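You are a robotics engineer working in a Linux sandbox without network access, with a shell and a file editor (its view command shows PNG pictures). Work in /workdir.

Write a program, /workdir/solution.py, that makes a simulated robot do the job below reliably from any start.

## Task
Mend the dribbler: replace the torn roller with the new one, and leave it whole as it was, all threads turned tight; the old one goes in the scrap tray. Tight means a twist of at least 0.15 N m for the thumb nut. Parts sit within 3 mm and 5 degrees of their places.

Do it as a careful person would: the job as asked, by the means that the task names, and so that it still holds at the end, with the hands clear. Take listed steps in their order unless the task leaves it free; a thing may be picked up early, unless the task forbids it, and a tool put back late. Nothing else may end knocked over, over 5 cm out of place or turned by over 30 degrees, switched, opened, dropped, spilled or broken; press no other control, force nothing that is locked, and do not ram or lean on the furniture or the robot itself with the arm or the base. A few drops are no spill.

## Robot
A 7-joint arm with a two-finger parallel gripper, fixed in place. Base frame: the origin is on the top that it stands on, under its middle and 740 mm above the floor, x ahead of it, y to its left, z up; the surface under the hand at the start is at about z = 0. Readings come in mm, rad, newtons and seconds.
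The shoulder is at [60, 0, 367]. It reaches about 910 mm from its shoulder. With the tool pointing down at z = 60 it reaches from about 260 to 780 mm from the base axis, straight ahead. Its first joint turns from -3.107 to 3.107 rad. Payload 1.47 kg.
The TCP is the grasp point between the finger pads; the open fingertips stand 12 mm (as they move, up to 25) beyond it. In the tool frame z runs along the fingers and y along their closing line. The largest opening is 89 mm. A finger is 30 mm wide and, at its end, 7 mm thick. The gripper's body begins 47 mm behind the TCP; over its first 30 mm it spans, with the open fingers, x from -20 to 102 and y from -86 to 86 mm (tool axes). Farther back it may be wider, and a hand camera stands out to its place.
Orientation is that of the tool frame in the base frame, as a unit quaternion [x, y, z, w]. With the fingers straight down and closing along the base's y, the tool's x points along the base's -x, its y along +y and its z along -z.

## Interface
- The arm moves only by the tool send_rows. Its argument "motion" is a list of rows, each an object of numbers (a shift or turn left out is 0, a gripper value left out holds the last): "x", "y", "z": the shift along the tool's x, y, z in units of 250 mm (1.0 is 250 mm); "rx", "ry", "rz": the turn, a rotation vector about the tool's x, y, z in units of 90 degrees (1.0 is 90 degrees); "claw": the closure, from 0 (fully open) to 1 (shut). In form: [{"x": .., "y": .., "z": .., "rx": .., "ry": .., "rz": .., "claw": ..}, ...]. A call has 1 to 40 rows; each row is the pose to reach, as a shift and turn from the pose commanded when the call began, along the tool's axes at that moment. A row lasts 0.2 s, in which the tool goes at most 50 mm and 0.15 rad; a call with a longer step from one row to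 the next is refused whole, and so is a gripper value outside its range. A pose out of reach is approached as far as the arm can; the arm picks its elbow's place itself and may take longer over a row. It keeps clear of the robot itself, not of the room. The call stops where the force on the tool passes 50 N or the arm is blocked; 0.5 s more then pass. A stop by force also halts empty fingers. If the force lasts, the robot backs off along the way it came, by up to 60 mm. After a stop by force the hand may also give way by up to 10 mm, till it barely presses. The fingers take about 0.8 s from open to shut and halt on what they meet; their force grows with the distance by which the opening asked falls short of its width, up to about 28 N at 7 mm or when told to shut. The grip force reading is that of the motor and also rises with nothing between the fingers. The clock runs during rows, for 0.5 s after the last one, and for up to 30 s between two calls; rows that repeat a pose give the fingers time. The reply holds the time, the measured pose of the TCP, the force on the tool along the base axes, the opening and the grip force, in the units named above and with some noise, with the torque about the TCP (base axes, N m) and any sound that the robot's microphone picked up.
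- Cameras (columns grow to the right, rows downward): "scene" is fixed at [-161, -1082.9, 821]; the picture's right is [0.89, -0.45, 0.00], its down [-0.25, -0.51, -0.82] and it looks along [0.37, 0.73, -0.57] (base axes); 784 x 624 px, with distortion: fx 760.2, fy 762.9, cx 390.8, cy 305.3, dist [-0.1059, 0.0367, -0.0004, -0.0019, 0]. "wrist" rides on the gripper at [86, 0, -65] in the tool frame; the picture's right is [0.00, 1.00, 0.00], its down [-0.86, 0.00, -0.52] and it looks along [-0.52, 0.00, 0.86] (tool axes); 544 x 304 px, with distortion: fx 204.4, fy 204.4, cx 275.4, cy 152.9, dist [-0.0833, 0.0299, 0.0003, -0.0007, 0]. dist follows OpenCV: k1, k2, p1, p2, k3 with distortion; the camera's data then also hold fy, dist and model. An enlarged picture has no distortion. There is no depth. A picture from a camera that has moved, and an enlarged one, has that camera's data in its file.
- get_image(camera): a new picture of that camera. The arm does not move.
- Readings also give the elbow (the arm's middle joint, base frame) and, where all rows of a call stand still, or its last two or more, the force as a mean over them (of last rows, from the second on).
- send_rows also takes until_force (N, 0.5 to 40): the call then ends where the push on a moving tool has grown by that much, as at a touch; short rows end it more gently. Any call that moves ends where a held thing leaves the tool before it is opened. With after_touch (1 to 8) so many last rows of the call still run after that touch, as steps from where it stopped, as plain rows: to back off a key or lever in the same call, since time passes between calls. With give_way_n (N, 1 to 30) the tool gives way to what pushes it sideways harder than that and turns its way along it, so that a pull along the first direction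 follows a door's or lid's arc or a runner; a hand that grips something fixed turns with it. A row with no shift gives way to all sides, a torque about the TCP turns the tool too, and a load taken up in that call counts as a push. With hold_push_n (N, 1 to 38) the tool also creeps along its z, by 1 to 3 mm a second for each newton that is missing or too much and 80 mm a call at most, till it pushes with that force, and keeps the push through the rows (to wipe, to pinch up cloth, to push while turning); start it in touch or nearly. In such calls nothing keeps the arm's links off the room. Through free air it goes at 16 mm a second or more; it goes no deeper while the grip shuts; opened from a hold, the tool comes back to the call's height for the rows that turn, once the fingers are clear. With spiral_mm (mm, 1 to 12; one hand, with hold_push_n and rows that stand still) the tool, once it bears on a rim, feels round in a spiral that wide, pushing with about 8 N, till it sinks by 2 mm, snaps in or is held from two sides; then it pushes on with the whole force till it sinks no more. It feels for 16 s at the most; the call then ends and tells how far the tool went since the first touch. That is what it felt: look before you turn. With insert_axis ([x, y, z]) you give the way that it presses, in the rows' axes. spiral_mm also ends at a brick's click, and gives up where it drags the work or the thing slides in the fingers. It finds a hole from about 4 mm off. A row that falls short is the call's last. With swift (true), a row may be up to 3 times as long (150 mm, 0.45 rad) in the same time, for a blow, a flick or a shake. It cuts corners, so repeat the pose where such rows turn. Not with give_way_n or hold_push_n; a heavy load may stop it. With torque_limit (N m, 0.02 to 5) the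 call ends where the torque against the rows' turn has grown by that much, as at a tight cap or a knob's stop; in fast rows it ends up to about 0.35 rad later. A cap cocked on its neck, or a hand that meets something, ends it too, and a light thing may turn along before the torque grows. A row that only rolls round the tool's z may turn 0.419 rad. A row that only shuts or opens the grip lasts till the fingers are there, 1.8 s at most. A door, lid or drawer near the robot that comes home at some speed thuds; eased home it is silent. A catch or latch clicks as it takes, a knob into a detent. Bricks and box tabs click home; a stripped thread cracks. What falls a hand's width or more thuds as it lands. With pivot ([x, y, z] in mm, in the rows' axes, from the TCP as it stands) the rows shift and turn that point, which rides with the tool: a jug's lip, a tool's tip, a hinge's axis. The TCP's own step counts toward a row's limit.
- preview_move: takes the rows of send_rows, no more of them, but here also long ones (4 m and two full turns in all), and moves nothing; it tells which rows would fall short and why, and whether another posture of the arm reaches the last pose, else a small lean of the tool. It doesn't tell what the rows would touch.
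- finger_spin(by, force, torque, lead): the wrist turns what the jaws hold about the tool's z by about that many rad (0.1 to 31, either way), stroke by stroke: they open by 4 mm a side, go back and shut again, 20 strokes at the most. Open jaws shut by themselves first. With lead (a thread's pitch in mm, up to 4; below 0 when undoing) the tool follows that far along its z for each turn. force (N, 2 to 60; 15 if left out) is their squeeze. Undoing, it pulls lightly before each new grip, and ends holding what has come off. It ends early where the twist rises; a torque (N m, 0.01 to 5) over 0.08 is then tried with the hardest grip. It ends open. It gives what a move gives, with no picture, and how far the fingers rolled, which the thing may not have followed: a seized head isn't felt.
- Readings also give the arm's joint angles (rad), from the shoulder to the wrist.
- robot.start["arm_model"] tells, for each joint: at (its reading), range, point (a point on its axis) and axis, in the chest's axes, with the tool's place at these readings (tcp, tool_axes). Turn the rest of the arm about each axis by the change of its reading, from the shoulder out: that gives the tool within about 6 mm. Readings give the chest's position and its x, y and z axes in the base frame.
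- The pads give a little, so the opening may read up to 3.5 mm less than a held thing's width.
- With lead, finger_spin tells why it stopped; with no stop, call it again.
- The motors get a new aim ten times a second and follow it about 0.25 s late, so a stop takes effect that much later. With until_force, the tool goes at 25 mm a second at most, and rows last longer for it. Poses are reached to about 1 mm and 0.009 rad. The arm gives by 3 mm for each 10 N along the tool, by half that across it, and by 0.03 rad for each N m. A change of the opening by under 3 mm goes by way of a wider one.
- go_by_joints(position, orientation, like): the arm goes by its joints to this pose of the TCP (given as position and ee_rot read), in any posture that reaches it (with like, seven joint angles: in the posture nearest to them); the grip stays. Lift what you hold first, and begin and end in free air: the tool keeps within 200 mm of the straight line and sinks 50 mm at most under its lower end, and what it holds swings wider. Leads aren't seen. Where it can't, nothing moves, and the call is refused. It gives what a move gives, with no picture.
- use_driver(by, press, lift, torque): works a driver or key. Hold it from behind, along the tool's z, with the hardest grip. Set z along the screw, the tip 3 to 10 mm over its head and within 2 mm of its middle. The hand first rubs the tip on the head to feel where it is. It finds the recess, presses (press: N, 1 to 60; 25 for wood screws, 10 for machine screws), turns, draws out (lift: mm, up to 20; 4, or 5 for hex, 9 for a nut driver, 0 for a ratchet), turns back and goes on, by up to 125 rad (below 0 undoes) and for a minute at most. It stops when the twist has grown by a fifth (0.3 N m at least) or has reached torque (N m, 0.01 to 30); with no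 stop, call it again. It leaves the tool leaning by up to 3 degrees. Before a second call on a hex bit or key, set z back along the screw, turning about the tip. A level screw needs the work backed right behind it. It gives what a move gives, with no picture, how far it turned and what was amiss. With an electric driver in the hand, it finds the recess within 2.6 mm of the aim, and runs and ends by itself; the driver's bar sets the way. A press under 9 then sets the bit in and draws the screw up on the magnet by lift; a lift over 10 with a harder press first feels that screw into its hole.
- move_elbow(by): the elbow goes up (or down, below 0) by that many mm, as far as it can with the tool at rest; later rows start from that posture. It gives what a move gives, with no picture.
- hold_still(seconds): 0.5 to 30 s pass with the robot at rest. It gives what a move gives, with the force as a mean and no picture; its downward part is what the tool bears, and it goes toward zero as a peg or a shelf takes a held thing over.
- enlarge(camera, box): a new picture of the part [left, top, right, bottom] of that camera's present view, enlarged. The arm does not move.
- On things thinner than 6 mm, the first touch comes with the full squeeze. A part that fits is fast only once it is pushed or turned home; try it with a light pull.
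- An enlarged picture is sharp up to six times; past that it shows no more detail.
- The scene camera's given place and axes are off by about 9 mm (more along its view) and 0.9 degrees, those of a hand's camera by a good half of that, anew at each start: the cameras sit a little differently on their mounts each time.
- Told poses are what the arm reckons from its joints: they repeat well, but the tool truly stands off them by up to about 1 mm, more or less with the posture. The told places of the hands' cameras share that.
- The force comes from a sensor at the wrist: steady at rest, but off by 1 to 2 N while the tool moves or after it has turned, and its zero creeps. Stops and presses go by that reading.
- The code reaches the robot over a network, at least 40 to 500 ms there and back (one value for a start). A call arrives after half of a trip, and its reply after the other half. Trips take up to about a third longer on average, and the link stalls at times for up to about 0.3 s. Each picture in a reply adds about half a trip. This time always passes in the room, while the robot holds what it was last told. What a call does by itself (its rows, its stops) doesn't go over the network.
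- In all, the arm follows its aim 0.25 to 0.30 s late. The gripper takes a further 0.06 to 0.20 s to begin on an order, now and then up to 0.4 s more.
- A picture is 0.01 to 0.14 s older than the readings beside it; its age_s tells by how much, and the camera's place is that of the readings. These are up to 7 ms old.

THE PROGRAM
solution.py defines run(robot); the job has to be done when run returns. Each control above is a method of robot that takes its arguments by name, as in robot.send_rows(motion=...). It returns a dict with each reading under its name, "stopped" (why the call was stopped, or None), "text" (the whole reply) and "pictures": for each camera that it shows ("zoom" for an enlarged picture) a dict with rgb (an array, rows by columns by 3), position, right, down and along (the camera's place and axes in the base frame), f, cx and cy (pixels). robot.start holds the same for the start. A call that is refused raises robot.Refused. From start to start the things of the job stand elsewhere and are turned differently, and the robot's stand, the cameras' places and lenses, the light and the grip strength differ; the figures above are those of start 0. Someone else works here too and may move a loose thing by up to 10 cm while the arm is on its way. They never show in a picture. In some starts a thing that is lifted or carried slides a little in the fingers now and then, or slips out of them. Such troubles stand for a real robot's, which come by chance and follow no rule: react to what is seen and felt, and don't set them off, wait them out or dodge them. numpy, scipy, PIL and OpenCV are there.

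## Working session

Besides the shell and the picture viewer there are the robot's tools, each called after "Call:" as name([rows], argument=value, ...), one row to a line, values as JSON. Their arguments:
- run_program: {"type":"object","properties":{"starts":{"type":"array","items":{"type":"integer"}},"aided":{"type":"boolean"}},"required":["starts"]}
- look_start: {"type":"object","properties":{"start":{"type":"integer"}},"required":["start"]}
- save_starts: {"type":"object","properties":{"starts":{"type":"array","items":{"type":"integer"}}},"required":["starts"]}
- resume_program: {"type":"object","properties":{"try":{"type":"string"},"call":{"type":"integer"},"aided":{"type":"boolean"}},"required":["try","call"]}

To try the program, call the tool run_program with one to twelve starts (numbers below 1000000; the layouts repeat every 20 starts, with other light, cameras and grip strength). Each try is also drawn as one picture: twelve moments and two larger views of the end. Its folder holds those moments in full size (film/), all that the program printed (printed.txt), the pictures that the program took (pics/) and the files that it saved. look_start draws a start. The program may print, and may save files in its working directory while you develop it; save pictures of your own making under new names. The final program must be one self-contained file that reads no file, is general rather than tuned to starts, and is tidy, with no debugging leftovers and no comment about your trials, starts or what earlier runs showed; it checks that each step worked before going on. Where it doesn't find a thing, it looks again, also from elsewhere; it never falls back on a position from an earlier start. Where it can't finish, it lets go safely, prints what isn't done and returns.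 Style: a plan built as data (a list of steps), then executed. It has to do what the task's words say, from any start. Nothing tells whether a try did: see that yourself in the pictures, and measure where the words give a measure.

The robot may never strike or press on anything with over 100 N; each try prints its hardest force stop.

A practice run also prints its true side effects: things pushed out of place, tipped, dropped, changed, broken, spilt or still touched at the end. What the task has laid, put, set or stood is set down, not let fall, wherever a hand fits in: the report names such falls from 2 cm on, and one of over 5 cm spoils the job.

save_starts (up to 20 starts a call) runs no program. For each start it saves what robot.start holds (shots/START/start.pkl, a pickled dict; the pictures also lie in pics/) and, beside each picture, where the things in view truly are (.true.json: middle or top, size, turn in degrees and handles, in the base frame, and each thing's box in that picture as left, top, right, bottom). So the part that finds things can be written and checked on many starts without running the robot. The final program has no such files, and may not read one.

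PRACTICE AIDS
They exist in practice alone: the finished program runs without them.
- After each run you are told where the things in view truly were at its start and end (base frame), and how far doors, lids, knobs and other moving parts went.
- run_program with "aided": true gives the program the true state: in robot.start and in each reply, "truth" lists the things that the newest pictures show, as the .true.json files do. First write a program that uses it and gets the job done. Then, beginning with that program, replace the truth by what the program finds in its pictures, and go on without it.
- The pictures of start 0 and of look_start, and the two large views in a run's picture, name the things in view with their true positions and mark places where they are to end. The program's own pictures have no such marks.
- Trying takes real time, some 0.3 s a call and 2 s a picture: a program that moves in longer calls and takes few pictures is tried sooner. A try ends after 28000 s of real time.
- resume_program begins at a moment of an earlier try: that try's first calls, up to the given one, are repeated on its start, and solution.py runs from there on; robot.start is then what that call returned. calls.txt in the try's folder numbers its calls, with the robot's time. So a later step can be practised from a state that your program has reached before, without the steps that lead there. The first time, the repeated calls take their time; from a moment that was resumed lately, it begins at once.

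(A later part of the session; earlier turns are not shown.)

```bash
cd /workdir; cat mk.sh; wc -l sol_*.py final.py; cat sol_vision.py
```

```text
cat sol_vision.py sol_robot.py sol_job.py > final.py
if [ "$1" = final ]; then cp final.py solution.py; else cat final.py devlog.py > solution.py; fi
python3 -c "import solution"; wc -l final.py
   813 sol_job.py
   329 sol_robot.py
   387 sol_vision.py
  1529 final.py
  3058 total
"""Mend the dribbler: take it apart, scrap the torn roller, fit the new one, build it up again.

Lengths are in mm and angles in rad, in the base frame. A part's place is the foot of its bore.
"""
from collections import namedtuple
from dataclasses import dataclass, replace
from itertools import cycle, product

import cv2
import numpy as np
from scipy import ndimage
from scipy.optimize import least_squares, minimize
from scipy.spatial.transform import Rotation

UP = np.array([0.0, 0.0, 1.0])
FLAT = np.array([1.0, 1.0, 0.0])
ALL_ROUND = np.radians(np.arange(0, 360, 6))

Pose = namedtuple("Pose", "place yaw")
Sighting = namedtuple("Sighting", "place yaw score")
Lie = namedtuple("Lie", "shape place yaw")      # how and where a loose part lies


class Failure(Exception):
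    """A step did not work."""


# ---------------------------------------------------------------- geometry

def wrap(angle):
    return (angle + np.pi) % (2 * np.pi) - np.pi


def heading(yaw):
    return np.array([np.cos(yaw), np.sin(yaw), 0.0])


def bearing(vector):
    return np.arctan2(vector[1], vector[0])


def apart(a, b):
    """Distance over the table."""
    return np.linalg.norm((a - b) * FLAT, axis=-1)


def turned(yaw):
    return Rotation.from_rotvec(yaw * UP).as_matrix()


def tool_axes(yaw, lean=0.0):
    """Fingers down with the camera's side toward yaw; lean tips them toward that side."""
    return turned(yaw) @ np.diag([1.0, -1.0, -1.0]) @ Rotation.from_rotvec([0, lean, 0]).as_matrix()


def within(points, pose, half):
    """Whether points lie over a rectangle of the given half sides."""
    return np.all(abs((points - pose.place) @ turned(pose.yaw))[..., :2] < half, axis=-1)


def grid(centre, reach, step):
    """A level square of points around the centre."""
    ticks = np.arange(-(reach // step), reach // step + 1) * step
    x, y = np.meshgrid(ticks, ticks, indexing="ij")
    return centre + np.stack([x, y, 0 * x], axis=-1)


# An outline is a list of points on a thing's edges, each with the edge's direction and a bulge:
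# the flank of a cylinder is given by its axis, and appears that far to the side.

def arc(radius, z, count, x=0.0, span=2 * np.pi):
    a = (np.arange(count) + 0.5 - count / 2) * span / count
    return np.c_[x + radius * np.cos(a), radius * np.sin(a), z + 0 * a, -np.sin(a), np.cos(a), 0 * a, 0 * a]


def line(start, end, count=16, bulge=0.0):
    start, way = np.array(start, float), np.subtract(end, start)
    along = (np.arange(count)[:, None] + 0.5) / count
    return np.c_[start + along * way, np.tile([*way / np.linalg.norm(way), bulge], (count, 1))]


def rectangle(half_x, half_y, z, corner, x=0.0):
    a, b = half_x - corner, half_y - corner
    return np.vstack([line([x - a, s * half_y, z], [x + a, s * half_y, z]) for s in (1, -1)]
                     + [line([x + s * half_x, -b, z], [x + s * half_x, b, z]) for s in (1, -1)])


def moved(outline, axes, shift=0.0):
    return np.c_[outline[:, :3] @ axes.T + shift, outline[:, 3:6] @ axes.T, outline[:, 6]]


def tipped(outline, angle, lift, x=0.0):
    """An outline turned about y, so that its x side goes down, then shifted."""
    return moved(outline, Rotation.from_rotvec([0, angle, 0]).as_matrix(), [x, 0, lift])


def lying(*pieces):
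    """Cylinders on one level axis, each given by its radius and the x of its ends."""
    edges = []
    for radius, start, end in pieces:
        edges += [arc(radius, -x, int(radius * 1.5), span=2.2) for x in (start, end)]
        edges += [line([0, 0, -start], [0, 0, -end], int(end - start), side * radius) for side in (1, -1)]
    return tipped(np.vstack(edges), -np.pi / 2, max(pieces)[0])


# ---------------------------------------------------------------- the things of the job

@dataclass(frozen=True, eq=False)
class Part:
    """A part, or the shape that it has when it lies the wrong way up."""
    name: str
    outline: np.ndarray
    colour: str
    width: float            # between the fingers
    height: float
    hang: float             # the TCP's height over the part's foot in an upright grip
    seat: tuple             # its place on the dribbler: along from the shaft, and height
    length: float = 0.0     # how far it runs toward its yaw, unless it is round
    clarity: float = 0.5    # the least agreement of its outline with a picture
    corner_at: float = 0.0  # where the corners of slanted fingers go, toward its yaw
    turn: float = np.pi / 2  # the turn that takes it toward upright

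    def yaws(self, degrees):
        """Changes of yaw to try, up to so many degrees either way."""
        return np.radians(np.arange(-degrees, degrees + 1, 3) if self.length else [0])


STUD = 48.0                 # from the shaft to the stud
PIN_TOP = 104.0             # height of the shaft and the stud
PITCH = 0.8
THREAD = 4.8                # the nut's way down the stud
BUSH = np.vstack([arc(10, 15, 32), arc(7.3, 15, 24), arc(3.2, 15, 24)])
SLAB = np.vstack([arc(2.8, 0, 24, STUD), arc(12.5, 0, 20, STUD, np.pi)]
                 + [line([12, y, 0], [STUD, y, 0]) for y in (12.5, -12.5)])
UNDERSIDE = np.vstack([SLAB, arc(3.2, 0, 24), arc(-12.5, 0, 20, span=np.pi)])
ROLLER_END = np.vstack([arc(10, 54, 32), arc(5.7, 56, 24), arc(3.15, 56, 24)])

NUT = Part("thumb nut", np.vstack([arc(11.7, 16, 48), arc(2.75, 16, 24)]),
           "red", width=24, height=16, hang=29.5, seat=(STUD, 96))
PLATE = Part("side plate", np.vstack([BUSH, tipped(SLAB, 0, 5)]),
             "pale", width=20, height=15, hang=31, seat=(0, 91), length=STUD)
GEAR = Part("drive gear", np.vstack([arc(18.9, 8.5, 40), arc(7.5, 13, 20), arc(3.2, 13, 24)]),
            "pale", width=37, height=13, hang=24.5, seat=(0, 77), clarity=0.4)
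TORN = Part("torn roller", ROLLER_END, "pale", width=20, height=56, hang=59, seat=(0, 21))
NEW = Part("new roller", ROLLER_END, "blue", width=20, height=56, hang=59, seat=(0, 21))

# The other ways in which a part can lie. One on its side has its foot toward its yaw.
FALLEN = {
    NUT: [replace(NUT, outline=np.vstack([arc(11.7, 10, 48), arc(7.5, 16, 24), arc(3.2, 16, 24)]), hang=25.5),
          replace(NUT, outline=lying((11.7, -5, 5), (7.3, 8, 11)), height=24, length=6, clarity=0.4,
                  corner_at=-4),
          replace(NUT, outline=tipped(NUT.outline, -0.93, 6, 8.8), height=22, length=1, corner_at=-2, turn=0.93)],
    GEAR: [replace(GEAR, outline=np.vstack([arc(18.9, 13, 40), arc(3.2, 13, 24)]), corner_at=3),
           replace(GEAR, outline=lying((19, -4, 4.5), (7.5, -8.5, -4)), height=38, hang=33, length=1, corner_at=-8)],
    PLATE: [replace(PLATE, outline=tipped(UNDERSIDE, slope, lift), width=25, hang=27, corner_at=8, turn=1.92)
            for slope, lift in ((0, 15), (0.19, 16.5))],
    **{roller: [replace(roller, outline=lying((10, -16, 36)), height=20, hang=26, length=30, corner_at=4)]
       for roller in (TORN, NEW)},
}
PLATE_EDGE = np.vstack([line([0, 12.5, z], [STUD, 12.5, z]) for z in (0, 5)]
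                       + [moved(arc(radius, z, 16, span=2.4), turned(np.pi / 2), [x, 0, 0])
                          for radius, x, z in ((10, 0, 15), (12.5, 0, 5), (12.5, STUD, 5), (12.5, STUD, 0))])
ON_EDGE = [replace(PLATE, outline=moved(PLATE_EDGE, Rotation.from_rotvec([1.76, 0, 0]).as_matrix(), [0, 7.5, 13])
                   * [1, side, 1, 1, side, 1, 1], width=15, height=25, hang=28, clarity=0.6, turn=1.3)
           for side in (1, -1)]

BOARD_HALF, BOARD_TOP = (75, 50), 11.5
BOARD = rectangle(*BOARD_HALF, BOARD_TOP, 6, x=25 - STUD)    # around the stud's foot
TRAY_HALF, TRAY_FLOOR, TRAY_RIM = (66, 56), 4.0, 30.0
TRAY = rectangle(*TRAY_HALF, TRAY_RIM, 16)
LEAFLET_HALF, LEAFLET_DEPTH, LEAFLET_TOP = 213, 193, np.array([0, 153, 263])     # from its lower edge's middle
LEAFLET = np.vstack([line([-LEAFLET_HALF, 0, 0], [LEAFLET_HALF, 0, 0], 32)]
                    + [line([x, 0, 0], LEAFLET_TOP + [x, 0, 0], 24) for x in (-LEAFLET_HALF, LEAFLET_HALF)])


def board_of(dribbler):
    return Pose(dribbler.place + 25 * heading(dribbler.yaw), dribbler.yaw)


# ---------------------------------------------------------------- pictures

def camera_axes(picture):
    return np.array([picture["right"], picture["down"], picture["along"]], float)


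class View:
    """A picture with its camera.

    The correction is a shift and a turn of the camera in its own axes, then a shift in the base frame.
    """

    def __init__(self, picture, correction):
        axes = camera_axes(picture)
        self.picture = picture
        self.position = picture["position"] + correction[:3] @ axes + correction[6:]
        self.axes = Rotation.from_rotvec(correction[3:6]).as_matrix() @ axes
        self.focal = np.array([picture["f"], picture.get("fy", picture["f"])])
        self.centre = np.array([picture["cx"], picture["cy"]])
        self.distortion = picture.get("dist", np.zeros(5))
        self.size = np.array(picture["rgb"].shape[1::-1])

    def project(self, points):
        local = (points - self.position) @ self.axes.T
        depth = np.maximum(local[..., 2], 1e-3)
        x, y = np.clip(local[..., 0] / depth, -3, 3), np.clip(local[..., 1] / depth, -3, 3)
        k1, k2, p1, p2, k3 = self.distortion
        r = x * x + y * y
        bent = [x * k + 2 * p1 * x * y + p2 * (r + 2 * x * x), y * k + p1 * (r + 2 * y * y) + 2 * p2 * x * y]
        return np.stack(bent, axis=-1) * self.focal + self.centre

    def scale(self, point):
        """Pixels per mm at a point."""
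        return self.focal[0] / max((point - self.position) @ self.axes[2], 50.0)

    def shows(self, points):
        pixels = self.project(points)
        return np.all((pixels > 1) & (pixels < self.size - 2), axis=-1)

    def sample(self, image, points):
        """The image's values where a two-dimensional array of points appears."""
        pixels = self.project(points).astype(np.float32)
        return cv2.remap(image.astype(np.float32, copy=False), pixels[..., 0], pixels[..., 1], cv2.INTER_LINEAR)

    def coloured(self, colour):
        """Mask of a colour, judged against the dark grey table that fills the picture's darker part."""
        rgb = cv2.GaussianBlur(self.picture["rgb"].astype(np.float32), (0, 0), 0.8) + 5
        level = rgb.max(axis=2)
        table = np.median(rgb[level <= np.percentile(level, 45)], axis=0)
        r, g, b = np.moveaxis(rgb * table.mean() / table, 2, 0)
        return {"red": (r - g > 0.2 * r + 8) & (g - b < 0.45 * (r - g)),
                "blue": b - r > 0.3 * b + 8,
                "pale": level > 1.2 * table.max()}[colour]

    def share(self, colour, points):
        """The share of a two-dimensional array of points that shows a colour."""
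        return self.sample(self.coloured(colour), points).mean()

    def patch_sizes(self, colour):
        """For each pixel in or by a patch of a colour, the patch's area."""
        patches, _ = ndimage.label(ndimage.binary_dilation(self.coloured(colour), iterations=2))
        return np.bincount(patches.ravel())[patches] * (patches > 0)

    def edges(self, blur, power=1.0):
        """Edge directions as doubled angles; with power 1 all clear edges count alike."""
        image = cv2.GaussianBlur(np.sqrt(self.picture["rgb"].astype(np.float32) + 8), (0, 0), max(blur, 1.0))
        gx, gy = cv2.Sobel(image, -1, 1, 0), cv2.Sobel(image, -1, 0, 1)
        energy = (gx * gx + gy * gy).sum(axis=2)
        doubled = np.dstack([(gx * gx - gy * gy).sum(axis=2), (2 * gx * gy).sum(axis=2)])
        return (doubled / ((energy + 9 * np.median(energy) + 1e-4) ** power)[..., None]).astype(np.float32)

    def agreement(self, edges, outline, places, axes):
        """How well the outline lies on the picture's edges at each of the places."""
        points, ways = outline[:, :3] @ axes.swapaxes(-1, -2), outline[:, 3:6] @ axes.swapaxes(-1, -2)
        aside = np.cross(ways, places.mean(axis=0) + points - self.position)
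        points = points + outline[:, 6:] * aside / np.linalg.norm(aside, axis=-1, keepdims=True)
        scores = []
        for batch in np.array_split(places, len(places) // 4000 + 1):
            spots = batch[:, None] + points
            way = self.project(spots + 0.1 * ways) - self.project(spots)
            angle = 2 * np.arctan2(way[..., 1], way[..., 0])
            found = self.sample(edges, spots)
            scores.append(-(found[..., 0] * np.cos(angle) + found[..., 1] * np.sin(angle)).mean(axis=1))
        return np.concatenate(scores)

    def guesses(self, outline, places, yaws, blur, count):
        """The best few poses of an outline that lie well apart."""
        if not len(places):
            return []
        edges = self.edges(blur)
        scores = np.array([self.agreement(edges, outline, places, turned(yaw)) for yaw in yaws])
        best, found = scores.max(axis=0), []
        while len(found) < count and best.max() > 0:
            i = best.argmax()
            found.append(Sighting(places[i], yaws[scores[:, i].argmax()], best[i]))
            best[apart(places, places[i]) < 20] = 0
        return found

    def match(self, outline, near, reach, yaws=(0.0,), step=0.8):
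        """The outline's best pose within reach of a place, at that place's height."""
        blur = 0.55 * step * self.scale(near + outline[:, :3].mean(axis=0))
        first = self.guesses(outline, grid(near, reach, step).reshape(-1, 3), yaws, blur, 1)
        if not first:
            return Sighting(near, yaws[0], 0.0)
        sharp = self.edges(blur * 2 / 3, 0.7)

        def pose(x):
            return first[0].place + [x[0], x[1], 0], first[0].yaw + (x[2] / 30 if len(x) > 2 else 0)

        def misfit(x):
            place, yaw = pose(x)
            return -self.agreement(sharp, outline, place[None], turned(yaw))[0]

        place, yaw = pose(descend(misfit, 2 if len(yaws) == 1 else 3, step / 2))
        return Sighting(place, yaw, self.agreement(self.edges(blur), outline, place[None], turned(yaw))[0])

    def level_fits(self, shapes, near):
        """Each shape with its best pose near a place; a long one is also tried end for end."""
        for shape in shapes:
            reach = 20 + shape.length / 3
            place, yaw, _ = self.match(shape.outline, near, reach, ALL_ROUND if shape.length else [0.0], reach / 13)
            yield shape, self.match(shape.outline, place, 3, yaw + shape.yaws(3))
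            if shape.length:
                far_end = place + shape.length * heading(yaw)
                yield shape, self.match(shape.outline, far_end, 11, yaw + np.pi + shape.yaws(3))

    def propped_fit(self, shape, start):
        """Refit a shape that may be propped up on something, free to rise and tip; returns it tipped, with its pose."""
        random, middle = np.random.default_rng(0), shape.outline[:, :3].mean(axis=0)
        centred = moved(shape.outline, np.eye(3), -middle)
        mean = np.r_[start.place + turned(start.yaw) @ middle + 5 * UP, 0, 0, 0]
        spread = np.diag([7, 7, 6, 0.25, 0.25, 0.2]) ** 2
        for blur in (2.0, 1.3, 0.8, 0.45):
            edges = self.edges(blur * self.scale(start.place))
            for _ in range(3):
                poses = random.multivariate_normal(mean, spread, 600)
                facings = Rotation.from_rotvec(poses[:, 3:]).as_matrix() @ turned(start.yaw)
                scores = self.agreement(edges, centred, poses[:, :3], facings)
                best = np.argsort(-scores)[:25]
                mean, spread = poses[best].mean(axis=0), 1.6 * np.cov(poses[best].T)
        axes = facings[best[0]]
        yaw = bearing(axes[:, 0] if shape.length else axes[:, 2])       # a round part is gripped across its slope
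        shape = replace(shape, outline=moved(shape.outline, turned(-yaw) @ axes), length=max(shape.length, 1),
                        clarity=0.55)
        return shape, Sighting(poses[best[0], :3] - axes @ middle, yaw, scores[best[0]])

    def identify(self, shapes, near, expected=False):
        """How a part lies near a place, if it does: the shape that accounts for the most of the sharp edges.

        Propped poses are tried only with several pictures, and only where there is some sign of the part.
        """
        sharp = self.edges(0.3 * self.scale(near), 0.6)

        def merit(fit):
            outline, (place, yaw, _) = fit[0].outline, fit[1]
            return self.agreement(sharp, outline, place[None], turned(yaw))[0] * np.sqrt(len(outline))

        fits = list(self.level_fits(shapes, near))
        shape, found = max(fits, key=merit)
        if isinstance(self, Views) and found.score < 0.8 and (expected or found.score > shape.clarity):
            propped = max((self.propped_fit(*fit) for fit in fits), key=merit)
            if merit(propped) > 1.3 * merit((shape, found)):
                shape, found = propped
        top = found.place + shape.length * heading(found.yaw) + shape.height * UP
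        body = np.linspace(found.place, top, 12)[:, None] + arc(8, 0, 8)[:, :3]
        blue = self.share("blue", body) > 0.25      # only the colour tells one roller from the other
        sound = found.score > shape.clarity and blue == (shape.colour == "blue")
        return Lie(shape, found.place, found.yaw) if sound else None

    def change(self, earlier, points):
        """How much a square of points has changed since an earlier picture from the same place."""
        old, new = (cv2.GaussianBlur(view.sample(view.picture["rgb"], points), (0, 0), 1.2) for view in (earlier, self))
        shown = ndimage.binary_erosion(earlier.shows(points) & self.shows(points), iterations=3)
        ratio = np.log((new + 25) / (old + 25)) * shown[..., None]
        return abs(ratio - cv2.GaussianBlur(ratio, (0, 0), 20)).max(axis=2) * shown

    def spot(self, outline, colour, height, centre, reach, step, yaws=(0.0,), count=1, allowed=None):
        """Guesses for a thing that shows a colour at a height over its place."""
        places = grid(centre, reach, step)
        places = places[self.sample(self.patch_sizes(colour) > 0, places + height * UP) > 0.5]
        if allowed:
            places = places[allowed(places)]
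        return self.guesses(outline, places, yaws, 0.5 * step * self.scale(centre), count)


class Views(View):
    """Several pictures of one place, judged together."""

    def __init__(self, views):
        self.views = views
        self.scale = views[0].scale

    def share(self, colour, points):
        return np.mean([view.share(colour, points) for view in self.views])

    def edges(self, blur, power=1.0):
        return [view.edges(blur, power) for view in self.views]

    def agreement(self, edges, outline, places, axes):
        return np.mean([view.agreement(own, outline, places, axes) for view, own in zip(self.views, edges)], axis=0)


def descend(cost, count, step):
    """The nearest minimum of a cost of some numbers, starting from zero."""
    simplex = np.vstack([np.zeros(count), step * np.eye(count)])
    return minimize(cost, simplex[0], method="Nelder-Mead",
                    options=dict(initial_simplex=simplex, xatol=0.02, fatol=1e-3)).x
```

```bash
cd /workdir; cat sol_robot.py
```

```text
# ---------------------------------------------------------------- the arm

class Arm:
    """Moves the tool to poses given as position, yaw and lean, and watches what it holds."""

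    FULL_OPENING = 88.9

    def __init__(self, robot):
        self.robot = robot
        self.model = {key: np.array(value) for key, value in robot.start["arm_model"].items()}
        self.chest = np.array(robot.start["chest position"]), np.array(robot.start["chest axes"]).T
        self.shoulder = (self.chest[0] + self.chest[1] @ self.model["point"][0]) * FLAT
        self.held_width = None
        self.bumps = 0
        self.read(robot.start)

    def read(self, reply, aim=None):
        """Take in a reply. Without an aim, the commanded pose is the measured one."""
        self.position = np.array(reply["position"], float)
        self.axes = Rotation.from_quat(reply["ee_rot"]).as_matrix()
        self.joints = np.array(reply["joint angles"])
        self.elbow = np.array(reply["elbow"], float)
        self.opening = reply["grip_width"]
        self.twist = reply["wrist_torque"][2]
        self.aim = aim or (self.position, self.axes)
        if self.held_width and abs(self.opening - self.held_width) > 4:
            self.held_width = None
            raise Failure("the part slipped out of the fingers")

    @property
    def yaw(self):
        return bearing(self.aim[1][:, 1]) + np.pi / 2

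    @property
    def lean(self):
        return np.arcsin(self.aim[1][2, 0])

    def outward(self, position):
        """The yaw that has the camera on the far side, with the wrist in mid range."""
        return bearing(position - self.shoulder)

    def radius(self, position):
        return apart(position, self.shoulder)

    def forward(self, joints):
        model = self.model
        axes = model["axis"] / np.linalg.norm(model["axis"], axis=1)[:, None]
        turn, shift = np.eye(3), np.zeros(3)
        for step, point in zip(Rotation.from_rotvec(axes * (joints - model["at"])[:, None]).as_matrix(),
                               model["point"]):
            shift, turn = shift + turn @ (point - step @ point), turn @ step
        origin, chest = self.chest
        return origin + chest @ (turn @ model["tcp"] + shift), chest @ turn @ model["tool_axes"].T

    def posture(self, position, yaw, lean=0.0):
        """Joint angles with the elbow upright for a pose, and whether they reach it."""
        axes, (low, high) = tool_axes(yaw, lean), self.model["range"].T

        def miss(joints):
            at, facing = self.forward(joints)
            return np.r_[at - position, 200 * Rotation.from_matrix(facing @ axes.T).as_rotvec(), 3 * joints[2]]

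        outward = self.outward(position)
        first = np.clip([outward, 0.3, 0, 1.7, 0, 1.2, wrap(outward - yaw)], low + 0.01, high - 0.01)
        result = least_squares(miss, first, bounds=(low, high))
        return result.x, np.linalg.norm(result.fun[:6]) < 1

    def at_ease(self, position, yaw, lean):
        """Whether a pose is reached with the elbow upright and the wrist clear of its limits."""
        joints, reached = self.posture(position, yaw, lean)
        sideways = abs(lean * np.sin(yaw - self.outward(position))) > 0.05      # this needs a bent wrist
        return reached and abs(joints[2]) < 0.15 and abs(joints[6]) < 2.97 and (joints[5] > 0.3 or not sideways)

    def reaches(self, position, yaw, lean):
        """Whether a pose and the air over it are in easy reach, with the wrist clear of the robot's body."""
        if self.radius(position - 300 * tool_axes(yaw, lean)[:, 2]) < 255:
            return False
        beyond = position + 12 * heading(self.outward(position))
        return all(self.at_ease(beyond + rise * UP, yaw, lean) for rise in (0, 130))

    def swing(self, position, yaw):
        """Go by the joints into the plain posture for an upright pose."""
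        axes = tool_axes(yaw)
        reply = self.robot.go_by_joints(position=position.tolist(),
                                        orientation=Rotation.from_matrix(axes).as_quat().tolist(),
                                        like=self.posture(position, yaw)[0].tolist())
        self.read(reply, None if reply["stopped"] else (position, axes))

    def right_elbow(self):
        """Raise the elbow if it has wandered aside, where it could meet a wall."""
        if abs((self.elbow - self.shoulder) @ heading(self.outward(self.position) + np.pi / 2)) > 70:
            reply = self.robot.move_elbow(by=200)
            self.read(reply, None if reply["stopped"] else self.aim)

    def send(self, poses, opening=None, **options):
        """Run through poses; tell whether a stop that the options ask for ended the call."""
        origin, axes = self.aim
        rows = []
        for position, facing in poses:
            shift = axes.T @ (position - origin) / 250
            turn = Rotation.from_matrix(axes.T @ facing).as_rotvec() / (np.pi / 2)
            rows.append(dict(zip(("x", "y", "z", "rx", "ry", "rz"), map(float, np.r_[shift, turn]))))
            if opening is not None:
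                rows[-1]["claw"] = float(np.clip(1 - opening / self.FULL_OPENING, 0, 1))
        return self.send_rows(rows, poses[-1], **options)

    def send_rows(self, rows, end, **options):
        origin = self.aim[0]
        reply = self.robot.send_rows(motion=rows, **options)
        stop, short = reply["stopped"] or "", "out of reach" in reply["text"]
        if "as far along as the tool got" in reply["text"]:
            way = (end[0] - origin) / max(np.linalg.norm(end[0] - origin), 1e-6)
            end = origin + way * (way @ (reply["position"] - origin)), end[1]
        elif stop or short or "hold_push_n" in options:
            end = None
        self.bumps += "passed its limit" in stop
        self.read(reply, end)
        if short:
            raise Failure("a pose is out of reach")
        if stop and not (options and ("asked" in stop or "hold_push_n" in options)):
            raise Failure(f"the arm was stopped: {stop}")
        return bool(stop)

    def route(self, position, yaw=None, lean=None, step=40.0):
        """Poses on a straight line, turning the way round that keeps the wrist within its range."""
        origin, turn = self.aim[0], 0.0
        if yaw is not None:
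            outward = self.outward(origin)
            twist = self.joints[6] + wrap(outward - self.yaw - self.joints[6])
            turn = wrap(self.outward(position) - outward) + twist - wrap(self.outward(position) - yaw)
        tip = 0.0 if lean is None else lean - self.lean
        count = int(np.ceil(max(np.linalg.norm(position - origin) / step, np.hypot(turn, tip) / 0.13, 1)))
        return [(origin + t * (position - origin), tool_axes(self.yaw + t * turn, self.lean + t * tip))
                for t in np.arange(1, count + 1) / count]

    def move(self, position, yaw=None, lean=None, opening=None, step=40.0, **options):
        poses = self.route(position, yaw, lean, step)
        size = 40 if yaw is None else 20        # keeps the turn of one call under half a round
        return any(self.send(poses[i:i + size], opening, **options) for i in range(0, len(poses), size))

    def shift(self, way, **options):
        return self.move(self.aim[0] + way, **options)

    def to_height(self, z, **options):
        return self.move(self.aim[0] * FLAT + z * UP, **options)

    def feel_to(self, z, force):
        """Go slowly to a height; tell whether something was touched on the way."""
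        return self.to_height(z, step=4, until_force=force)

    def roll(self, angle, step=0.41, **options):
        """Roll about the fingers' axis; above zero is the way that tightens."""
        count = max(int(np.ceil(abs(angle) / step)), 1)
        rows = [{"rz": float(angle * (i + 1) / count / (np.pi / 2))} for i in range(count)]
        return self.send_rows(rows, (self.aim[0], self.aim[1] @ turned(angle)), **options)

    def wind_to(self, wrist):
        self.right_elbow()
        self.roll(wrist - self.joints[6])

    def open(self, width):
        self.held_width = None
        self.send([self.aim], width)

    def rest(self):
        self.send([self.aim])

    def grip(self, width):
        self.send([self.aim], 0)
        if abs(self.opening - width) > 2.5:
            raise Failure(f"the fingers closed to {self.opening:.0f} mm instead of {width:.0f} mm")
        self.held_width = width


# ---------------------------------------------------------------- the cameras

class Eyes:
    def __init__(self, robot, arm):
        self.robot, self.arm = robot, arm
        self.lenses = robot.start["pictures"]
        self.start = arm.position, arm.axes
        self.corrections = {"wrist": np.zeros(9), "scene": np.zeros(9)}

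    def look(self, camera="wrist"):
        return View(self.robot.get_image(camera=camera)["pictures"][camera], self.corrections[camera])

    def zoom(self, point, radius, camera="wrist"):
        """An enlarged picture of what lies within a radius of a point."""
        wide = View(self.lenses[camera], self.corrections[camera])
        if camera == "wrist":
            point = self.start[0] + self.start[1] @ self.arm.axes.T @ (point - self.arm.position)
        half = wide.size / wide.size[1] * np.clip(radius * wide.scale(point), wide.size[1] / 12, wide.size[1] / 2)
        centre = np.clip(wide.project(point), half, wide.size - half)
        box = [int(round(edge)) for edge in (*(centre - half), *(centre + half))]
        return View(self.robot.enlarge(camera=camera, box=box)["pictures"]["zoom"], self.corrections[camera])

    def tie_to_arm(self, shots):
        """Find how the wrist camera's told place stands off the arm's readings, from shots at several yaws."""
        rows = np.vstack([np.c_[axes, np.eye(3, 2)] for _, _, axes in shots])
        offsets = np.concatenate([picture["position"] - position for picture, position, _ in shots])
        self.corrections["wrist"][6:8] = -np.linalg.lstsq(rows, offsets, rcond=None)[0][3:]

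    def calibrate(self, pictures, dribbler):
        """Fit the wrist camera's mount and the dribbler's pose to pictures of the nut and the bush."""
        def view(picture, x):
            return View(picture, np.r_[x[:6], self.corrections["wrist"][6:]])

        def marks(x):
            return np.array([[*x[6:8], 0]]) + [STUD * heading(x[8]) + (NUT.seat[1] + NUT.height) * UP,
                                               (PLATE.seat[1] + PLATE.height) * UP]

        def misses(x):
            out = [0.2 * x[:6] / [4, 4, 8, 0.008, 0.008, 0.008]]
            for picture, index, pixel in seen:
                camera, mark = view(picture, x), marks(x)[index]
                out.append((camera.project(mark) - pixel) / camera.scale(mark))
            return np.concatenate(out)

        x = np.r_[self.corrections["wrist"][:6], dribbler.place[:2], dribbler.yaw]
        for reach in (14, 5):
            seen = []
            for picture in pictures:
                for index, (outline, top) in enumerate(((NUT.outline, NUT.height), (BUSH, PLATE.height))):
                    found = view(picture, x).match(outline, marks(x)[index] - top * UP, reach)
                    if found.score > 0.35:
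                        seen.append((picture, index, view(picture, x).project(found.place + top * UP)))
            x = least_squares(misses, x, loss="soft_l1", f_scale=0.3,
                              x_scale=[1, 1, 1, 0.005, 0.005, 0.005, 1, 1, 0.02]).x
        agreeing = np.sum(np.linalg.norm(misses(x)[6:].reshape(-1, 2), axis=1) < 0.8)
        if agreeing < 2 * len(pictures) - len(pictures) // 3:
            raise Failure("the views of the dribbler do not agree")
        self.corrections["wrist"][:6] = x[:6]
        return Pose(np.r_[x[6:8], 0.0], x[8])


# ---------------------------------------------------------------- room on the table

class Table:
    """Heights of what stands around the dribbler, on a grid."""

    CELL, REACH = 4.0, 480.0
    LEVELS = np.arange(4.5, 280, 8)

    def __init__(self, views, dribbler):
        self.points = grid(dribbler.place, self.REACH, self.CELL)
        board = board_of(dribbler)
        self.seen, busy = np.zeros((2, *self.points.shape[:2]), bool)
        for view in views:
            shown = view.shows(self.points)
            rgb = cv2.GaussianBlur(view.sample(view.picture["rgb"], self.points), (0, 0), 0.8) + 10
            level, warmth = rgb.max(axis=2), np.log(rgb[..., 0] / rgb[..., 2])
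            near = shown & (apart(self.points, dribbler.place) < 230)
            bare = near & (level < np.median(level[near]))
            other = (abs(warmth - np.median(warmth[bare])) > 0.17) | (level > 2 * np.median(level[bare]))
            loose = view.sample(view.coloured("red") | view.coloured("blue"), self.points) > 0.3
            busy |= shown & other & ~ndimage.binary_dilation(loose, iterations=3)
            self.seen |= shown
        busy &= ~within(self.points, board, np.add(BOARD_HALF, 20))
        busy = ndimage.binary_opening(busy, iterations=1)
        busy = ndimage.binary_fill_holes(busy | ndimage.binary_closing(busy, iterations=6))
        # There may be a wall where the map ends, and where the bare table ends behind the dribbler.
        self.backward = heading(board.yaw + np.pi / 2)
        self.rear = board.place + 300 * self.backward
        self.wall = (busy | ~self.seen) & ((self.points - self.rear) @ self.backward > 0)
        self.wall[[0, -1]] = self.wall[:, [0, -1]] = True
        # Unknown things are taken to rise from their edges; only the leaflet is tall.
        self.fixed = 1.8 * self.distances(~busy)
        self.leaflet = np.zeros_like(self.fixed)
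        found = max((view.match(LEAFLET, board.place + 160 * self.backward, 200,
                                board.yaw + np.radians(np.arange(-30, 31, 2.5)), step=8) for view in views),
                    key=lambda sighting: sighting.score)
        if found.score > 0.4:
            along, back, _ = np.moveaxis((self.points - found.place) @ turned(found.yaw), 2, 0)
            under = (abs(along) < LEAFLET_HALF + 5) & (back > -5) & (back < LEAFLET_DEPTH + 5)
            self.leaflet = under * LEAFLET_TOP[2] * np.minimum((back + 8) / LEAFLET_TOP[1], 1)
            self.fixed = np.maximum(np.minimum(self.fixed, 25), self.leaflet)
            self.rear = found.place + LEAFLET_DEPTH * self.backward
        for pose, half, height in ((board, BOARD_HALF, BOARD_TOP), (board, (42, 18), NUT.seat[1] + NUT.height),
                                   (Pose(np.array([0.0, 43, 0]), 0.0), (142, 177), 102)):    # the robot's stand
            self.fixed = np.maximum(self.fixed, height * within(self.points, pose, half))

    def by_wall(self, points):
        """Whether points lie so far back that the hand could meet a wall there."""
        return (self.rear - points) @ self.backward < 120

    def avoid(self, place):
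        self.seen &= apart(self.points, place) > 25

    def heights(self, tray, lies):
        """The map with the tray and the loose parts in it."""
        rim = within(self.points, tray, TRAY_HALF) & ~within(self.points, tray, np.subtract(TRAY_HALF, 8))
        heights = np.maximum.reduce([self.fixed, TRAY_RIM * rim, TRAY_FLOOR * within(self.points, tray, TRAY_HALF)])
        for shape, place, yaw in lies:
            middle = Pose(place + shape.length / 2 * heading(yaw), yaw)
            covered = within(self.points, middle, ((shape.width + shape.length) / 2, shape.width / 2))
            heights = np.maximum(heights, (place[2] + shape.height) * covered)
        return heights

    def at(self, heights, points):
        cells = np.moveaxis((points - self.points[0, 0])[..., :2], -1, 0) / self.CELL
        return ndimage.map_coordinates(heights, cells, order=0, cval=99)

    def meets_sight(self, heights, eye, point):
        """Whether the line of sight through a point meets anything taller than the board."""
        ray = eye + np.outer((eye[2] - self.LEVELS) / (eye[2] - point[2]), point - eye)
        return np.any(self.at(heights, ray) > np.maximum(self.LEVELS, BOARD_TOP))

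    def distances(self, blocked):
        return self.CELL * ndimage.distance_transform_edt(~blocked)

    def hand_room(self, heights, poses, opening):
        """For each pose of the tool, how far the hand stays from everything."""
        gap = opening / 2
        sections = ((22, -15, 15, gap + 8), (0, -15, 15, gap + 20), (-20, -20, 20, gap + 42),
                    (-47, -40, 40, gap + 42), (-47, 0, 105, 28), (-95, -85, 105, 60),
                    *((z, -60, 60, 60) for z in (-145, -195, -245, -295)))
        hand = np.array([(x, y, z) for z, back, front, side in sections
                         for x in np.linspace(back, front, 12) for y in np.linspace(-side, side, 12)])
        free = np.array([self.distances(heights > level) for level in self.LEVELS])
        room = []
        for position, axes in poses:
            points = position + hand @ axes.T
            layers = np.maximum(np.searchsorted(self.LEVELS, points[:, 2]) - 1, 0)
            cells = (points - self.points[0, 0])[:, :2] / self.CELL
            gaps = ndimage.map_coordinates(free, [layers, *cells.T], order=1, mode="nearest")
            room.append(gaps.min() - 0.3 * np.sum(gaps < 1))
        return np.array(room)
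```

```bash
cd /workdir; sed -n 1,420p sol_job.py
```

```text
# ---------------------------------------------------------------- the job

SURVEY = 400.0              # the TCP's height for wide views, well over the leaflet
HIGH = 345.0                # the TCP's height for passing the leaflet
CLEAR = 130.0               # what travels stays this high, over the dribbler
PADS = 16.0                 # from the TCP to the middle of the closed pads
FINGER_CORNER = (-15.0, 0.0, 24.5)      # in the tool frame
CAMERA = (86.0, 0.0, -65.0)  # the wrist camera in the tool frame
LEANS = (0.0, -0.3, 0.25, 0.5, 0.75)    # for gripping near, far or beside something tall
SLANT = 1.05                # the most that the hand can lean over the table
TURNING_TWISTS = np.outer([1.6, 1.9, 1.3, 2.2], [1, -1]).ravel()    # yaws off outward that suit that lean
SNUG, TIGHT = 0.22, 0.27    # N m to reach on the nut, in turn
PROOF = 0.18                # N m that the nut must then bear, safely over the 0.15 asked

# A held part, how it lay, its place in the tool frame, its yaw less the tool's, and the tool's lean at the grip.
Hold = namedtuple("Hold", "part shape offset turn lean")
# The tool's yaw and lean, how far off a part's middle it grips, and the room that the hand then has.
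Grip = namedtuple("Grip", "yaw lean shift room")


def grip_position(lie, yaw, lean=0.0, shift=0.0):
    """The TCP's place that has the pads on a part and their lowest corners as deep as in an upright grip."""
    corner = FINGER_CORNER[2] * (np.cos(lean) - 1) - FINGER_CORNER[0] * abs(np.sin(lean))
    return lie.place + (lie.shape.hang + corner) * UP + (shift - PADS * np.sin(lean)) * heading(yaw)


def extent(shapes):
    """How far any of some shapes runs from its place."""
    return max(max(shape.width / 2 + shape.length, shape.height / 2) for shape in shapes)


def slant_position(lie):
    """The TCP's place that has the lower corners of the slanted fingers on the table beside a part."""
    return lie.place + lie.shape.corner_at * heading(lie.yaw) - tool_axes(lie.yaw, SLANT) @ FINGER_CORNER


class Job:
    def __init__(self, robot):
        self.arm = Arm(robot)
        self.eyes = Eyes(robot, self.arm)
        self.lookout, self.overviews = None, []     # a place over the dribbler, and the first views from there
        self.vacated = []                           # how loose parts lay in those views
        self.sides = cycle((0.0, 0.7, -0.7))        # each new try at measuring looks from other sides
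        self.regrip = False                         # the present grip is not good enough for fitting
        self.balked = []                            # yaws at which the hand failed to get a loose part
        self.dribbler = self.table = self.tray = self.hold = None
        self.loose = {}                             # parts off the dribbler, where they were last known
        self.mounted = {NUT, PLATE, GEAR, TORN}
        self.strayed = set()                        # loose parts that may lie elsewhere, and any way up

    # ---- places

    def seat(self, part):
        along, height = part.seat
        return Lie(part, self.dribbler.place + along * heading(self.dribbler.yaw) + height * UP, self.dribbler.yaw)

    def middle(self):
        return self.dribbler.place + STUD / 2 * heading(self.dribbler.yaw)

    def along(self, pose):
        """Of the two tool yaws along a pose's direction, the one that suits the wrist."""
        return pose.yaw + np.pi * (np.cos(pose.yaw - self.arm.outward(pose.place)) < 0)

    def in_tray(self, place):
        return within(place, self.tray, np.subtract(TRAY_HALF, 5))

    def support(self, place):
        """The height of what a part would stand on at a place."""
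        if within(place, board_of(self.dribbler), BOARD_HALF):
            return BOARD_TOP
        return TRAY_FLOOR if self.in_tray(place) else 0.0

    def grounded(self, place):
        return place * FLAT + self.support(place) * UP

    def heights(self, without):
        return self.table.heights(self.tray, [lie for part, lie in self.loose.items() if part is not without])

    def spot_merits(self, part):
        """For each cell of the table, how well it suits for laying a part down; minus infinity if not at all."""
        table, heights = self.table, self.heights(part)
        low, tall = table.distances((heights > 3) | ~table.seen), table.distances(heights > 70)
        radius = self.arm.radius(table.points)
        merit = np.minimum(np.minimum(low / 70, tall / 120), 1) - apart(table.points, self.middle()) / 2000
        merit[(radius < 290) | (radius > 600) | (low < 45) | table.by_wall(table.points)] = -np.inf
        if np.isinf(merit.max()):
            raise Failure("there is no free place on the table")
        return merit

    def free_spot(self, part):
        """A bare place near the dribbler with room for the hand."""
        return self.table.points.reshape(-1, 3)[self.spot_merits(part).argmax()]

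    def suits_seat(self, shape, turn):
        """Whether a part can be fitted from a grip in which it is turned so far from the tool."""
        twist = wrap(self.dribbler.yaw - turn - self.arm.outward(self.dribbler.place))
        return shape is not PLATE or (abs(np.sin(turn)) < 0.4 and abs(twist) < 2.9)

    def roomiest_grip(self, part, lie, leans=LEANS):
        """The best grip on a part that is in reach."""
        shape, outward = lie.shape, self.arm.outward(lie.place)
        count = 2 if shape.length and shape is not PLATE else 40
        yaws = (lie.yaw if shape.length else outward) + np.arange(count) * 2 * np.pi / count
        grips = [grip for grip in product(yaws, leans, (0, -8, 8)) if abs(wrap(grip[0] - outward)) < 2.9]

        def cost(yaw, lean, shift):
            awry = 10 * abs(np.sin(yaw - lie.yaw)) + 25 * (not self.suits_seat(shape, lie.yaw - yaw))
            return (3 * abs(wrap(yaw - outward)) + 2 * abs(shift) + 25 * bool(lean) + 20 * abs(lean)
                    + awry * (shape is PLATE) + 20 * sum(abs(np.sin(yaw - other)) < 0.25 for other in self.balked))

        poses = [(grip_position(lie, *grip), tool_axes(*grip[:2])) for grip in grips]
        room = self.table.hand_room(self.heights(part), poses, shape.width + 16)
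        for i in np.argsort([cost(*grip) for grip in grips] - np.minimum(room, 25) + 40 * (room < 4)):
            if self.arm.reaches(poses[i][0], *grips[i][:2]):
                return Grip(*grips[i], room[i])
        raise Failure(f"the {part.name} is out of reach")

    def roomiest_turn(self, part, lies):
        """Of some ways for a fallen part to lie, the best for turning it over, if the arm can do so in any."""
        shape = lies[0].shape
        stages = [[(slant_position(lie) + rise * UP, lie.yaw, lean)
                   for rise, lean in ((0, SLANT), (shape.length, SLANT - shape.turn))] for lie in lies]
        poses = [(position, tool_axes(yaw, lean)) for pair in stages for position, yaw, lean in pair]
        heights = np.maximum(self.heights(part), HIGH * self.table.wall)
        room = self.table.hand_room(heights, poses, shape.width + 16).reshape(-1, 2).min(axis=1)
        for i in np.argsort(-np.minimum(room, 30), kind="stable")[:60]:
            if room[i] > 15 and all(self.arm.at_ease(*stage) for stage in stages[i]):
                return lies[i]
        return None

    def turning_place(self, part, shape):
        """A bare place and a yaw where a fallen part can be turned over."""
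        merits, spots = self.spot_merits(part)[::5, ::5].ravel(), self.table.points[::5, ::5].reshape(-1, 3)
        merits[abs(self.arm.radius(spots) - 460) > 110] = -np.inf
        lies = [Lie(shape, spots[i], self.arm.outward(spots[i]) + twist) for i in np.argsort(-merits)[:250]
                for twist in TURNING_TWISTS if np.isfinite(merits[i])]
        lie = lies and self.roomiest_turn(part, lies)
        if not lie:
            raise Failure(f"there is no room to turn the {part.name} over")
        return lie

    # ---- moving about

    def clear_height(self):
        return CLEAR + (self.hold.shape.hang if self.hold else 25)

    def travel(self, position, yaw, lean=0.0, opening=None):
        """Go over everything to above a position."""
        arm = self.arm
        height = self.clear_height()
        if arm.aim[0][2] < height - 1:
            arm.to_height(height)
        arm.right_elbow()
        goal = position * FLAT + max(height, position[2]) * UP
        if self.table and self.table.hand_room(self.table.fixed, arm.route(goal, yaw, lean), 40).min() < 25:
            arm.to_height(HIGH)
            arm.move(goal * FLAT + HIGH * UP, yaw, lean)
        arm.move(goal, yaw, lean, opening)

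    def view_from_above(self, place, height, twist=0.0):
        """Bring the wrist camera high over a place, as far as the arm easily reaches."""
        arm, outward = self.arm, self.arm.outward(place)
        radius = np.clip(arm.radius(place), 330, 600)
        lean = np.clip((arm.radius(place) - radius) / 400, -0.35, 0.5) * np.cos(twist)
        self.travel(arm.shoulder + radius * heading(outward) + height * UP, outward + twist, lean)
        return self.eyes.look()

    def overview(self):
        views = []
        for lean in (0.0, 0.5):
            self.travel(self.lookout, self.arm.outward(self.lookout), lean, Arm.FULL_OPENING)
            self.arm.rest()
            views.append(self.eyes.look())
        return views

    # ---- finding things

    def find_dribbler(self):
        arm = self.arm
        arm.to_height(SURVEY)
        for camera, twist in (("scene", None), ("wrist", None), ("wrist", 0.0), ("scene", None),
                              ("wrist", 1.6), ("wrist", -1.6)):
            if twist is not None:
                arm.swing(arm.aim[0], arm.outward(arm.position) + twist)
            view = self.eyes.look(camera)
            for guess in view.spot(BOARD, "red", 108, arm.shoulder, 750, 5, ALL_ROUND, 8):
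                board = guess.place + BOARD[None, :, :3] * [0.8, 0.8, 1] @ turned(guess.yaw).T
                if guess.score < 0.4 or view.share("red", board) > 0.3:
                    continue
                self.dribbler = self.confirm_dribbler(guess.place, camera)
                if self.dribbler:
                    return
        raise Failure("the dribbler is not in sight")

    def confirm_dribbler(self, stud, camera):
        """The dribbler's pose, if a close picture shows the nut there and the bush beside it."""
        view = self.eyes.zoom(stud + 105 * UP, 75, camera)
        nut = view.match(NUT.outline, stud * FLAT + NUT.seat[1] * UP, 20)
        places = grid(nut.place * FLAT + PLATE.seat[1] * UP, STUD + 5, 0.8)
        places = places[abs(apart(places, nut.place) - STUD) < 5]
        for bush in view.guesses(BUSH, places, [0.0], 0.45 * view.scale(nut.place), 1):
            if min(nut.score, bush.score) > 0.35 and nut.score + bush.score > 0.85:
                return Pose(bush.place * FLAT, bearing(nut.place - bush.place))
        return None

    def measure_dribbler(self):
        """View the dribbler from all sides, which also shows how the wrist camera truly sits."""
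        arm, eyes, side = self.arm, self.eyes, next(self.sides)
        self.lookout, outward = self.middle() + SURVEY * UP, arm.outward(self.middle())
        arm.to_height(SURVEY)
        arm.swing(self.lookout, outward)
        self.overviews = self.overview()
        for twist in (side, 1.6 + side, -1.6 + side):
            arm.move(self.lookout, outward + twist, 0.0)
            guesses = eyes.look().spot(BOARD, "red", 108, self.seat(NUT).place * FLAT, 70, 3,
                                       self.dribbler.yaw + np.radians(np.arange(-24, 25, 4)))
            seen = guesses and self.confirm_dribbler(guesses[0].place, "wrist")
            if seen:
                break
        else:
            raise Failure("the dribbler is not under the hand")
        self.dribbler = seen
        middle, outward, shots = self.middle(), arm.outward(self.middle()) + side, []
        for height, twist, radius in ((260, 0, 58), (170, 2.0, 46), (170, 0, 46), (170, -2.0, 46)):
            arm.move(middle + height * UP - 10 * heading(outward + twist), outward + twist, 0.0, opening=50)
            arm.rest()
            shots.append((eyes.zoom(self.middle() + 108 * UP, radius).picture, arm.position, arm.axes))
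            if len(shots) == 1:
                self.dribbler = eyes.calibrate([shots[0][0]], self.dribbler)
        eyes.tie_to_arm(shots)
        self.dribbler = eyes.calibrate([shot[0] for shot in shots], self.dribbler)

    def survey(self):
        """Map the table, and find the tray and the new roller before anything is undone."""
        self.overviews = [View(view.picture, self.eyes.corrections["wrist"]) for view in self.overviews]
        self.table = Table(self.overviews, self.dribbler)
        self.find_tray(self.middle(), self.overviews)
        roller = self.search_part(NEW, [NEW], self.middle())
        if not roller:
            raise Failure("the new roller is not in sight")
        self.loose[NEW], self.vacated = roller, [roller]

    def search(self, finder, around, views=(), side=0.0):
        """Try a finder on the given views, then on new ones from several places; None if it finds nothing."""
        def more():
            for view in views:
                yield view, "wrist"
            yield self.view_from_above(around, 300, side), "wrist"
            yield self.eyes.look("scene"), "scene"
            for twist in (1.7, -1.7):
                yield self.view_from_above(around, SURVEY, twist), "wrist"
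                yield self.eyes.look("scene"), "scene"

        return next(filter(None, (finder(view, camera) for view, camera in more())), None)

    def find_tray(self, around, views=()):
        tray = self.search(self.tray_in, around, views)
        if not tray:
            raise Failure("the scrap tray is not in sight")
        self.tray = tray

    def tray_in(self, view, camera):
        for guess in view.spot(TRAY, "red", 10, self.middle(), 480, 5, ALL_ROUND[:30], 3):
            floor = guess.place + grid(10 * UP, 40, 8) @ turned(guess.yaw).T
            if guess.score > 0.35 and view.share("red", floor) > 0.6:
                tray = view.match(TRAY, guess.place, 6, guess.yaw + np.radians([-4, 0, 4]), step=2)
                if tray.score > 0.7:
                    return tray
        return None

    def search_part(self, part, shapes, around, ruled_out=()):
        """Check the likeliest places of a part in close pictures."""
        def finder(view, camera):
            for place in self.likely_places(view, part, shapes, around)[:8]:
                close = self.eyes.zoom(place + part.height / 2 * UP, extent(shapes) + 16, camera)
                lie = close.identify(shapes, place)
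                if lie and all(apart(lie.place, other) > 20 for other in ruled_out):
                    return lie
            return None

        return self.search(finder, around, side=next(self.sides) if ruled_out else 0.0)

    def likely_places(self, view, part, shapes, around):
        """Guesses from a wide view, the best first. One that may be part of something else counts for less."""
        table, heights, areas = self.table, self.heights(part), view.patch_sizes(part.colour)
        ranked, places = [], []
        for shape in shapes:
            for guess in view.spot(shape.outline[::2], part.colour, shape.height, around * FLAT, 470, 2.5,
                                   ALL_ROUND[::2] if shape.length else [0.0], 30,
                                   lambda spots: (table.at(heights, spots) < 25) & ~table.by_wall(spots)):
                top = guess.place + shape.height * UP
                if table.meets_sight(table.leaflet, view.position, top):
                    continue
                for level in (BOARD_TOP, TRAY_FLOOR, 0.0):
                    place = guess.place + (top - view.position) * level / (top - view.position)[2]
                    if self.support(place) == level:
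                        break
                span = np.sqrt(view.sample(areas, top[None, None]).item()) - 4
                too_large = part.colour != "pale" and span > 3 * extent(shapes) * view.scale(top)
                doubt = (table.meets_sight(heights, view.position, top) + too_large + (level > 0) / 2
                         + within(place, self.tray, np.add(TRAY_HALF, 20)) / 2)
                ranked.append((guess.score - 0.4 * doubt, place))
        for _, place in sorted(ranked, key=lambda pair: -pair[0]):
            if all(apart(place, other) > 14 for other in places):
                places.append(place)
        return places

    def sight(self, lie, reach, camera="wrist"):
        """How a part lies in a close picture, if that is within reach of how it is thought to."""
        shape, place, yaw = lie
        middle = place + shape.length / 2 * heading(yaw) + shape.height * UP
        view = self.eyes.zoom(middle, (shape.width + shape.length) / 2 + reach + 4, camera)
        found = view.match(shape.outline, place, reach, yaw + shape.yaws(12))
        return Lie(shape, found.place, found.yaw) if found.score > shape.clarity else None

    def look_round(self, place, radius):
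        """Close views of a place from three sides."""
        arm, outward = self.arm, self.arm.outward(place)
        over, yaws = arm.shoulder + np.clip(arm.radius(place), 270, 680) * heading(outward), outward + np.array([2, 0, -2])
        for height in (CLEAR + 25, 210, 280, HIGH):
            poses = [(over + height * UP, tool_axes(yaw)) for yaw in yaws]
            if self.table.hand_room(self.table.fixed, poses, 60).min() > 25:
                break
        views = []
        for yaw in yaws:
            self.travel(over + height * UP, yaw, 0.0, 60)
            views.append(self.eyes.zoom(place + 10 * UP, radius))
        return Views(views)

    def new_things(self, part):
        """Places where something unaccounted for has turned up since the first views, the clearest first."""
        points, table = grid(self.middle() + 10 * UP, 420, 2), self.table
        known = [*self.vacated, *(lie for other, lie in self.loose.items() if other is not part),
                 *map(self.seat, (TORN, GEAR, PLATE, NUT))]
        change = np.zeros(points.shape[:2])
        for earlier, view in zip(self.overviews, self.overview()):
            unknown = (table.at(table.fixed, points) < 25) & ~table.by_wall(points)
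            for shape, place, yaw in known:
                for along, up in product(np.linspace(0, shape.length, 3), np.linspace(0, shape.height, 3)):
                    sight = place + along * heading(yaw) + up * UP - view.position
                    stretch = (points[0, 0, 2] - view.position[2]) / sight[2]
                    unknown &= apart(points, view.position + stretch * sight) > stretch * shape.width / 2 + 7
            change += np.clip(view.change(earlier, points) - 0.1, 0, 0.4) * unknown
        change, places = cv2.GaussianBlur(change, (0, 0), 5), []
        while len(places) < 4 and change.max() > 0.02:
            places.append(points.reshape(-1, 3)[change.argmax()])
            change[apart(points, places[-1]) < 45] = 0
        return places

    def leads(self, part, shapes):
        """Places to look for a strayed part, each with whether something is known to have turned up there."""
        around, ruled_out = self.loose[part].place, []
        yield around, False
        for place in self.new_things(part):
            yield place, True
        for _ in range(3):
            lie = self.search_part(part, shapes, around, ruled_out)
            if not lie:
                return
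            ruled_out.append(lie.place)
            yield lie.place, False

    def examine(self, part):
        """Find a strayed part, and see from close by how it lies."""
        usual = [part, *FALLEN[part]]
        for place, expected in self.leads(part, usual):
            shapes = usual + ON_EDGE * (expected and part is PLATE)
            views = self.look_round(self.grounded(place), extent(shapes) + 24)
            lie = views.identify(shapes, self.grounded(place), expected)
            if lie and lie.shape in shapes and self.support(lie.place) != lie.place[2]:
                lie = views.identify(shapes, self.grounded(lie.place), expected)
            if lie:
                self.loose[part] = lie
                self.strayed.remove(part)
                return
        self.mounted.add(part)      # what is not on the table may have slid back down its pin
        raise Failure(f"the {part.name} is not in sight")

    # ---- taking and leaving parts

    def approach(self, part, grip):
        """Come down to just over a loose part, following it by sight; returns where to grip it, unless it is gone."""
        arm, lie, (yaw, lean, shift, _) = self.arm, self.loose[part], grip
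        self.travel(grip_position(lie, yaw, lean, shift), yaw, lean, lie.shape.width + 16)
        for reach in (25, 6):
            found = self.sight(self.loose[part], reach)
            self.loose[part] = found or lie
            if not found or apart(found.place, lie.place) > 12:
                return None
            position = grip_position(found, yaw + found.yaw - lie.yaw, lean, shift)
            if arm.move(position + (lie.shape.height - lie.shape.hang + 42) * UP, yaw + found.yaw - lie.yaw,
                        until_force=8):
                raise Failure(f"the hand met something over the {part.name}")
        return position

    def close_on(self, lie, level):
        """Go down to a level, or as far as the board beside a part lets the fingers, and grip."""
        arm, shape = self.arm, lie.shape
        if arm.feel_to(level, 8) and arm.position[2] > level + 3:
            if arm.position[2] - level > BOARD_TOP + FINGER_CORNER[2] + 1.5 - shape.hang - lie.place[2]:
                raise Failure(f"the fingers met something on their way down to the {shape.name}")
            arm.shift(0.8 * UP)
        arm.grip(shape.width)

    def take_mounted(self, part):
        seat = self.seat(part)
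        position = grip_position(seat, seat.yaw)
        self.travel(position, self.along(seat), 0.0, part.width + 16)
        self.arm.to_height(seat.place[2] + part.height + 36)
        try:
            self.close_on(seat, position[2])
        except Failure:
            self.mounted.remove(part)       # what is not on its pin is on the table
            self.lose(part, seat.place)
            raise
        self.lift(part, seat)

    def clear_around(self, place):
```

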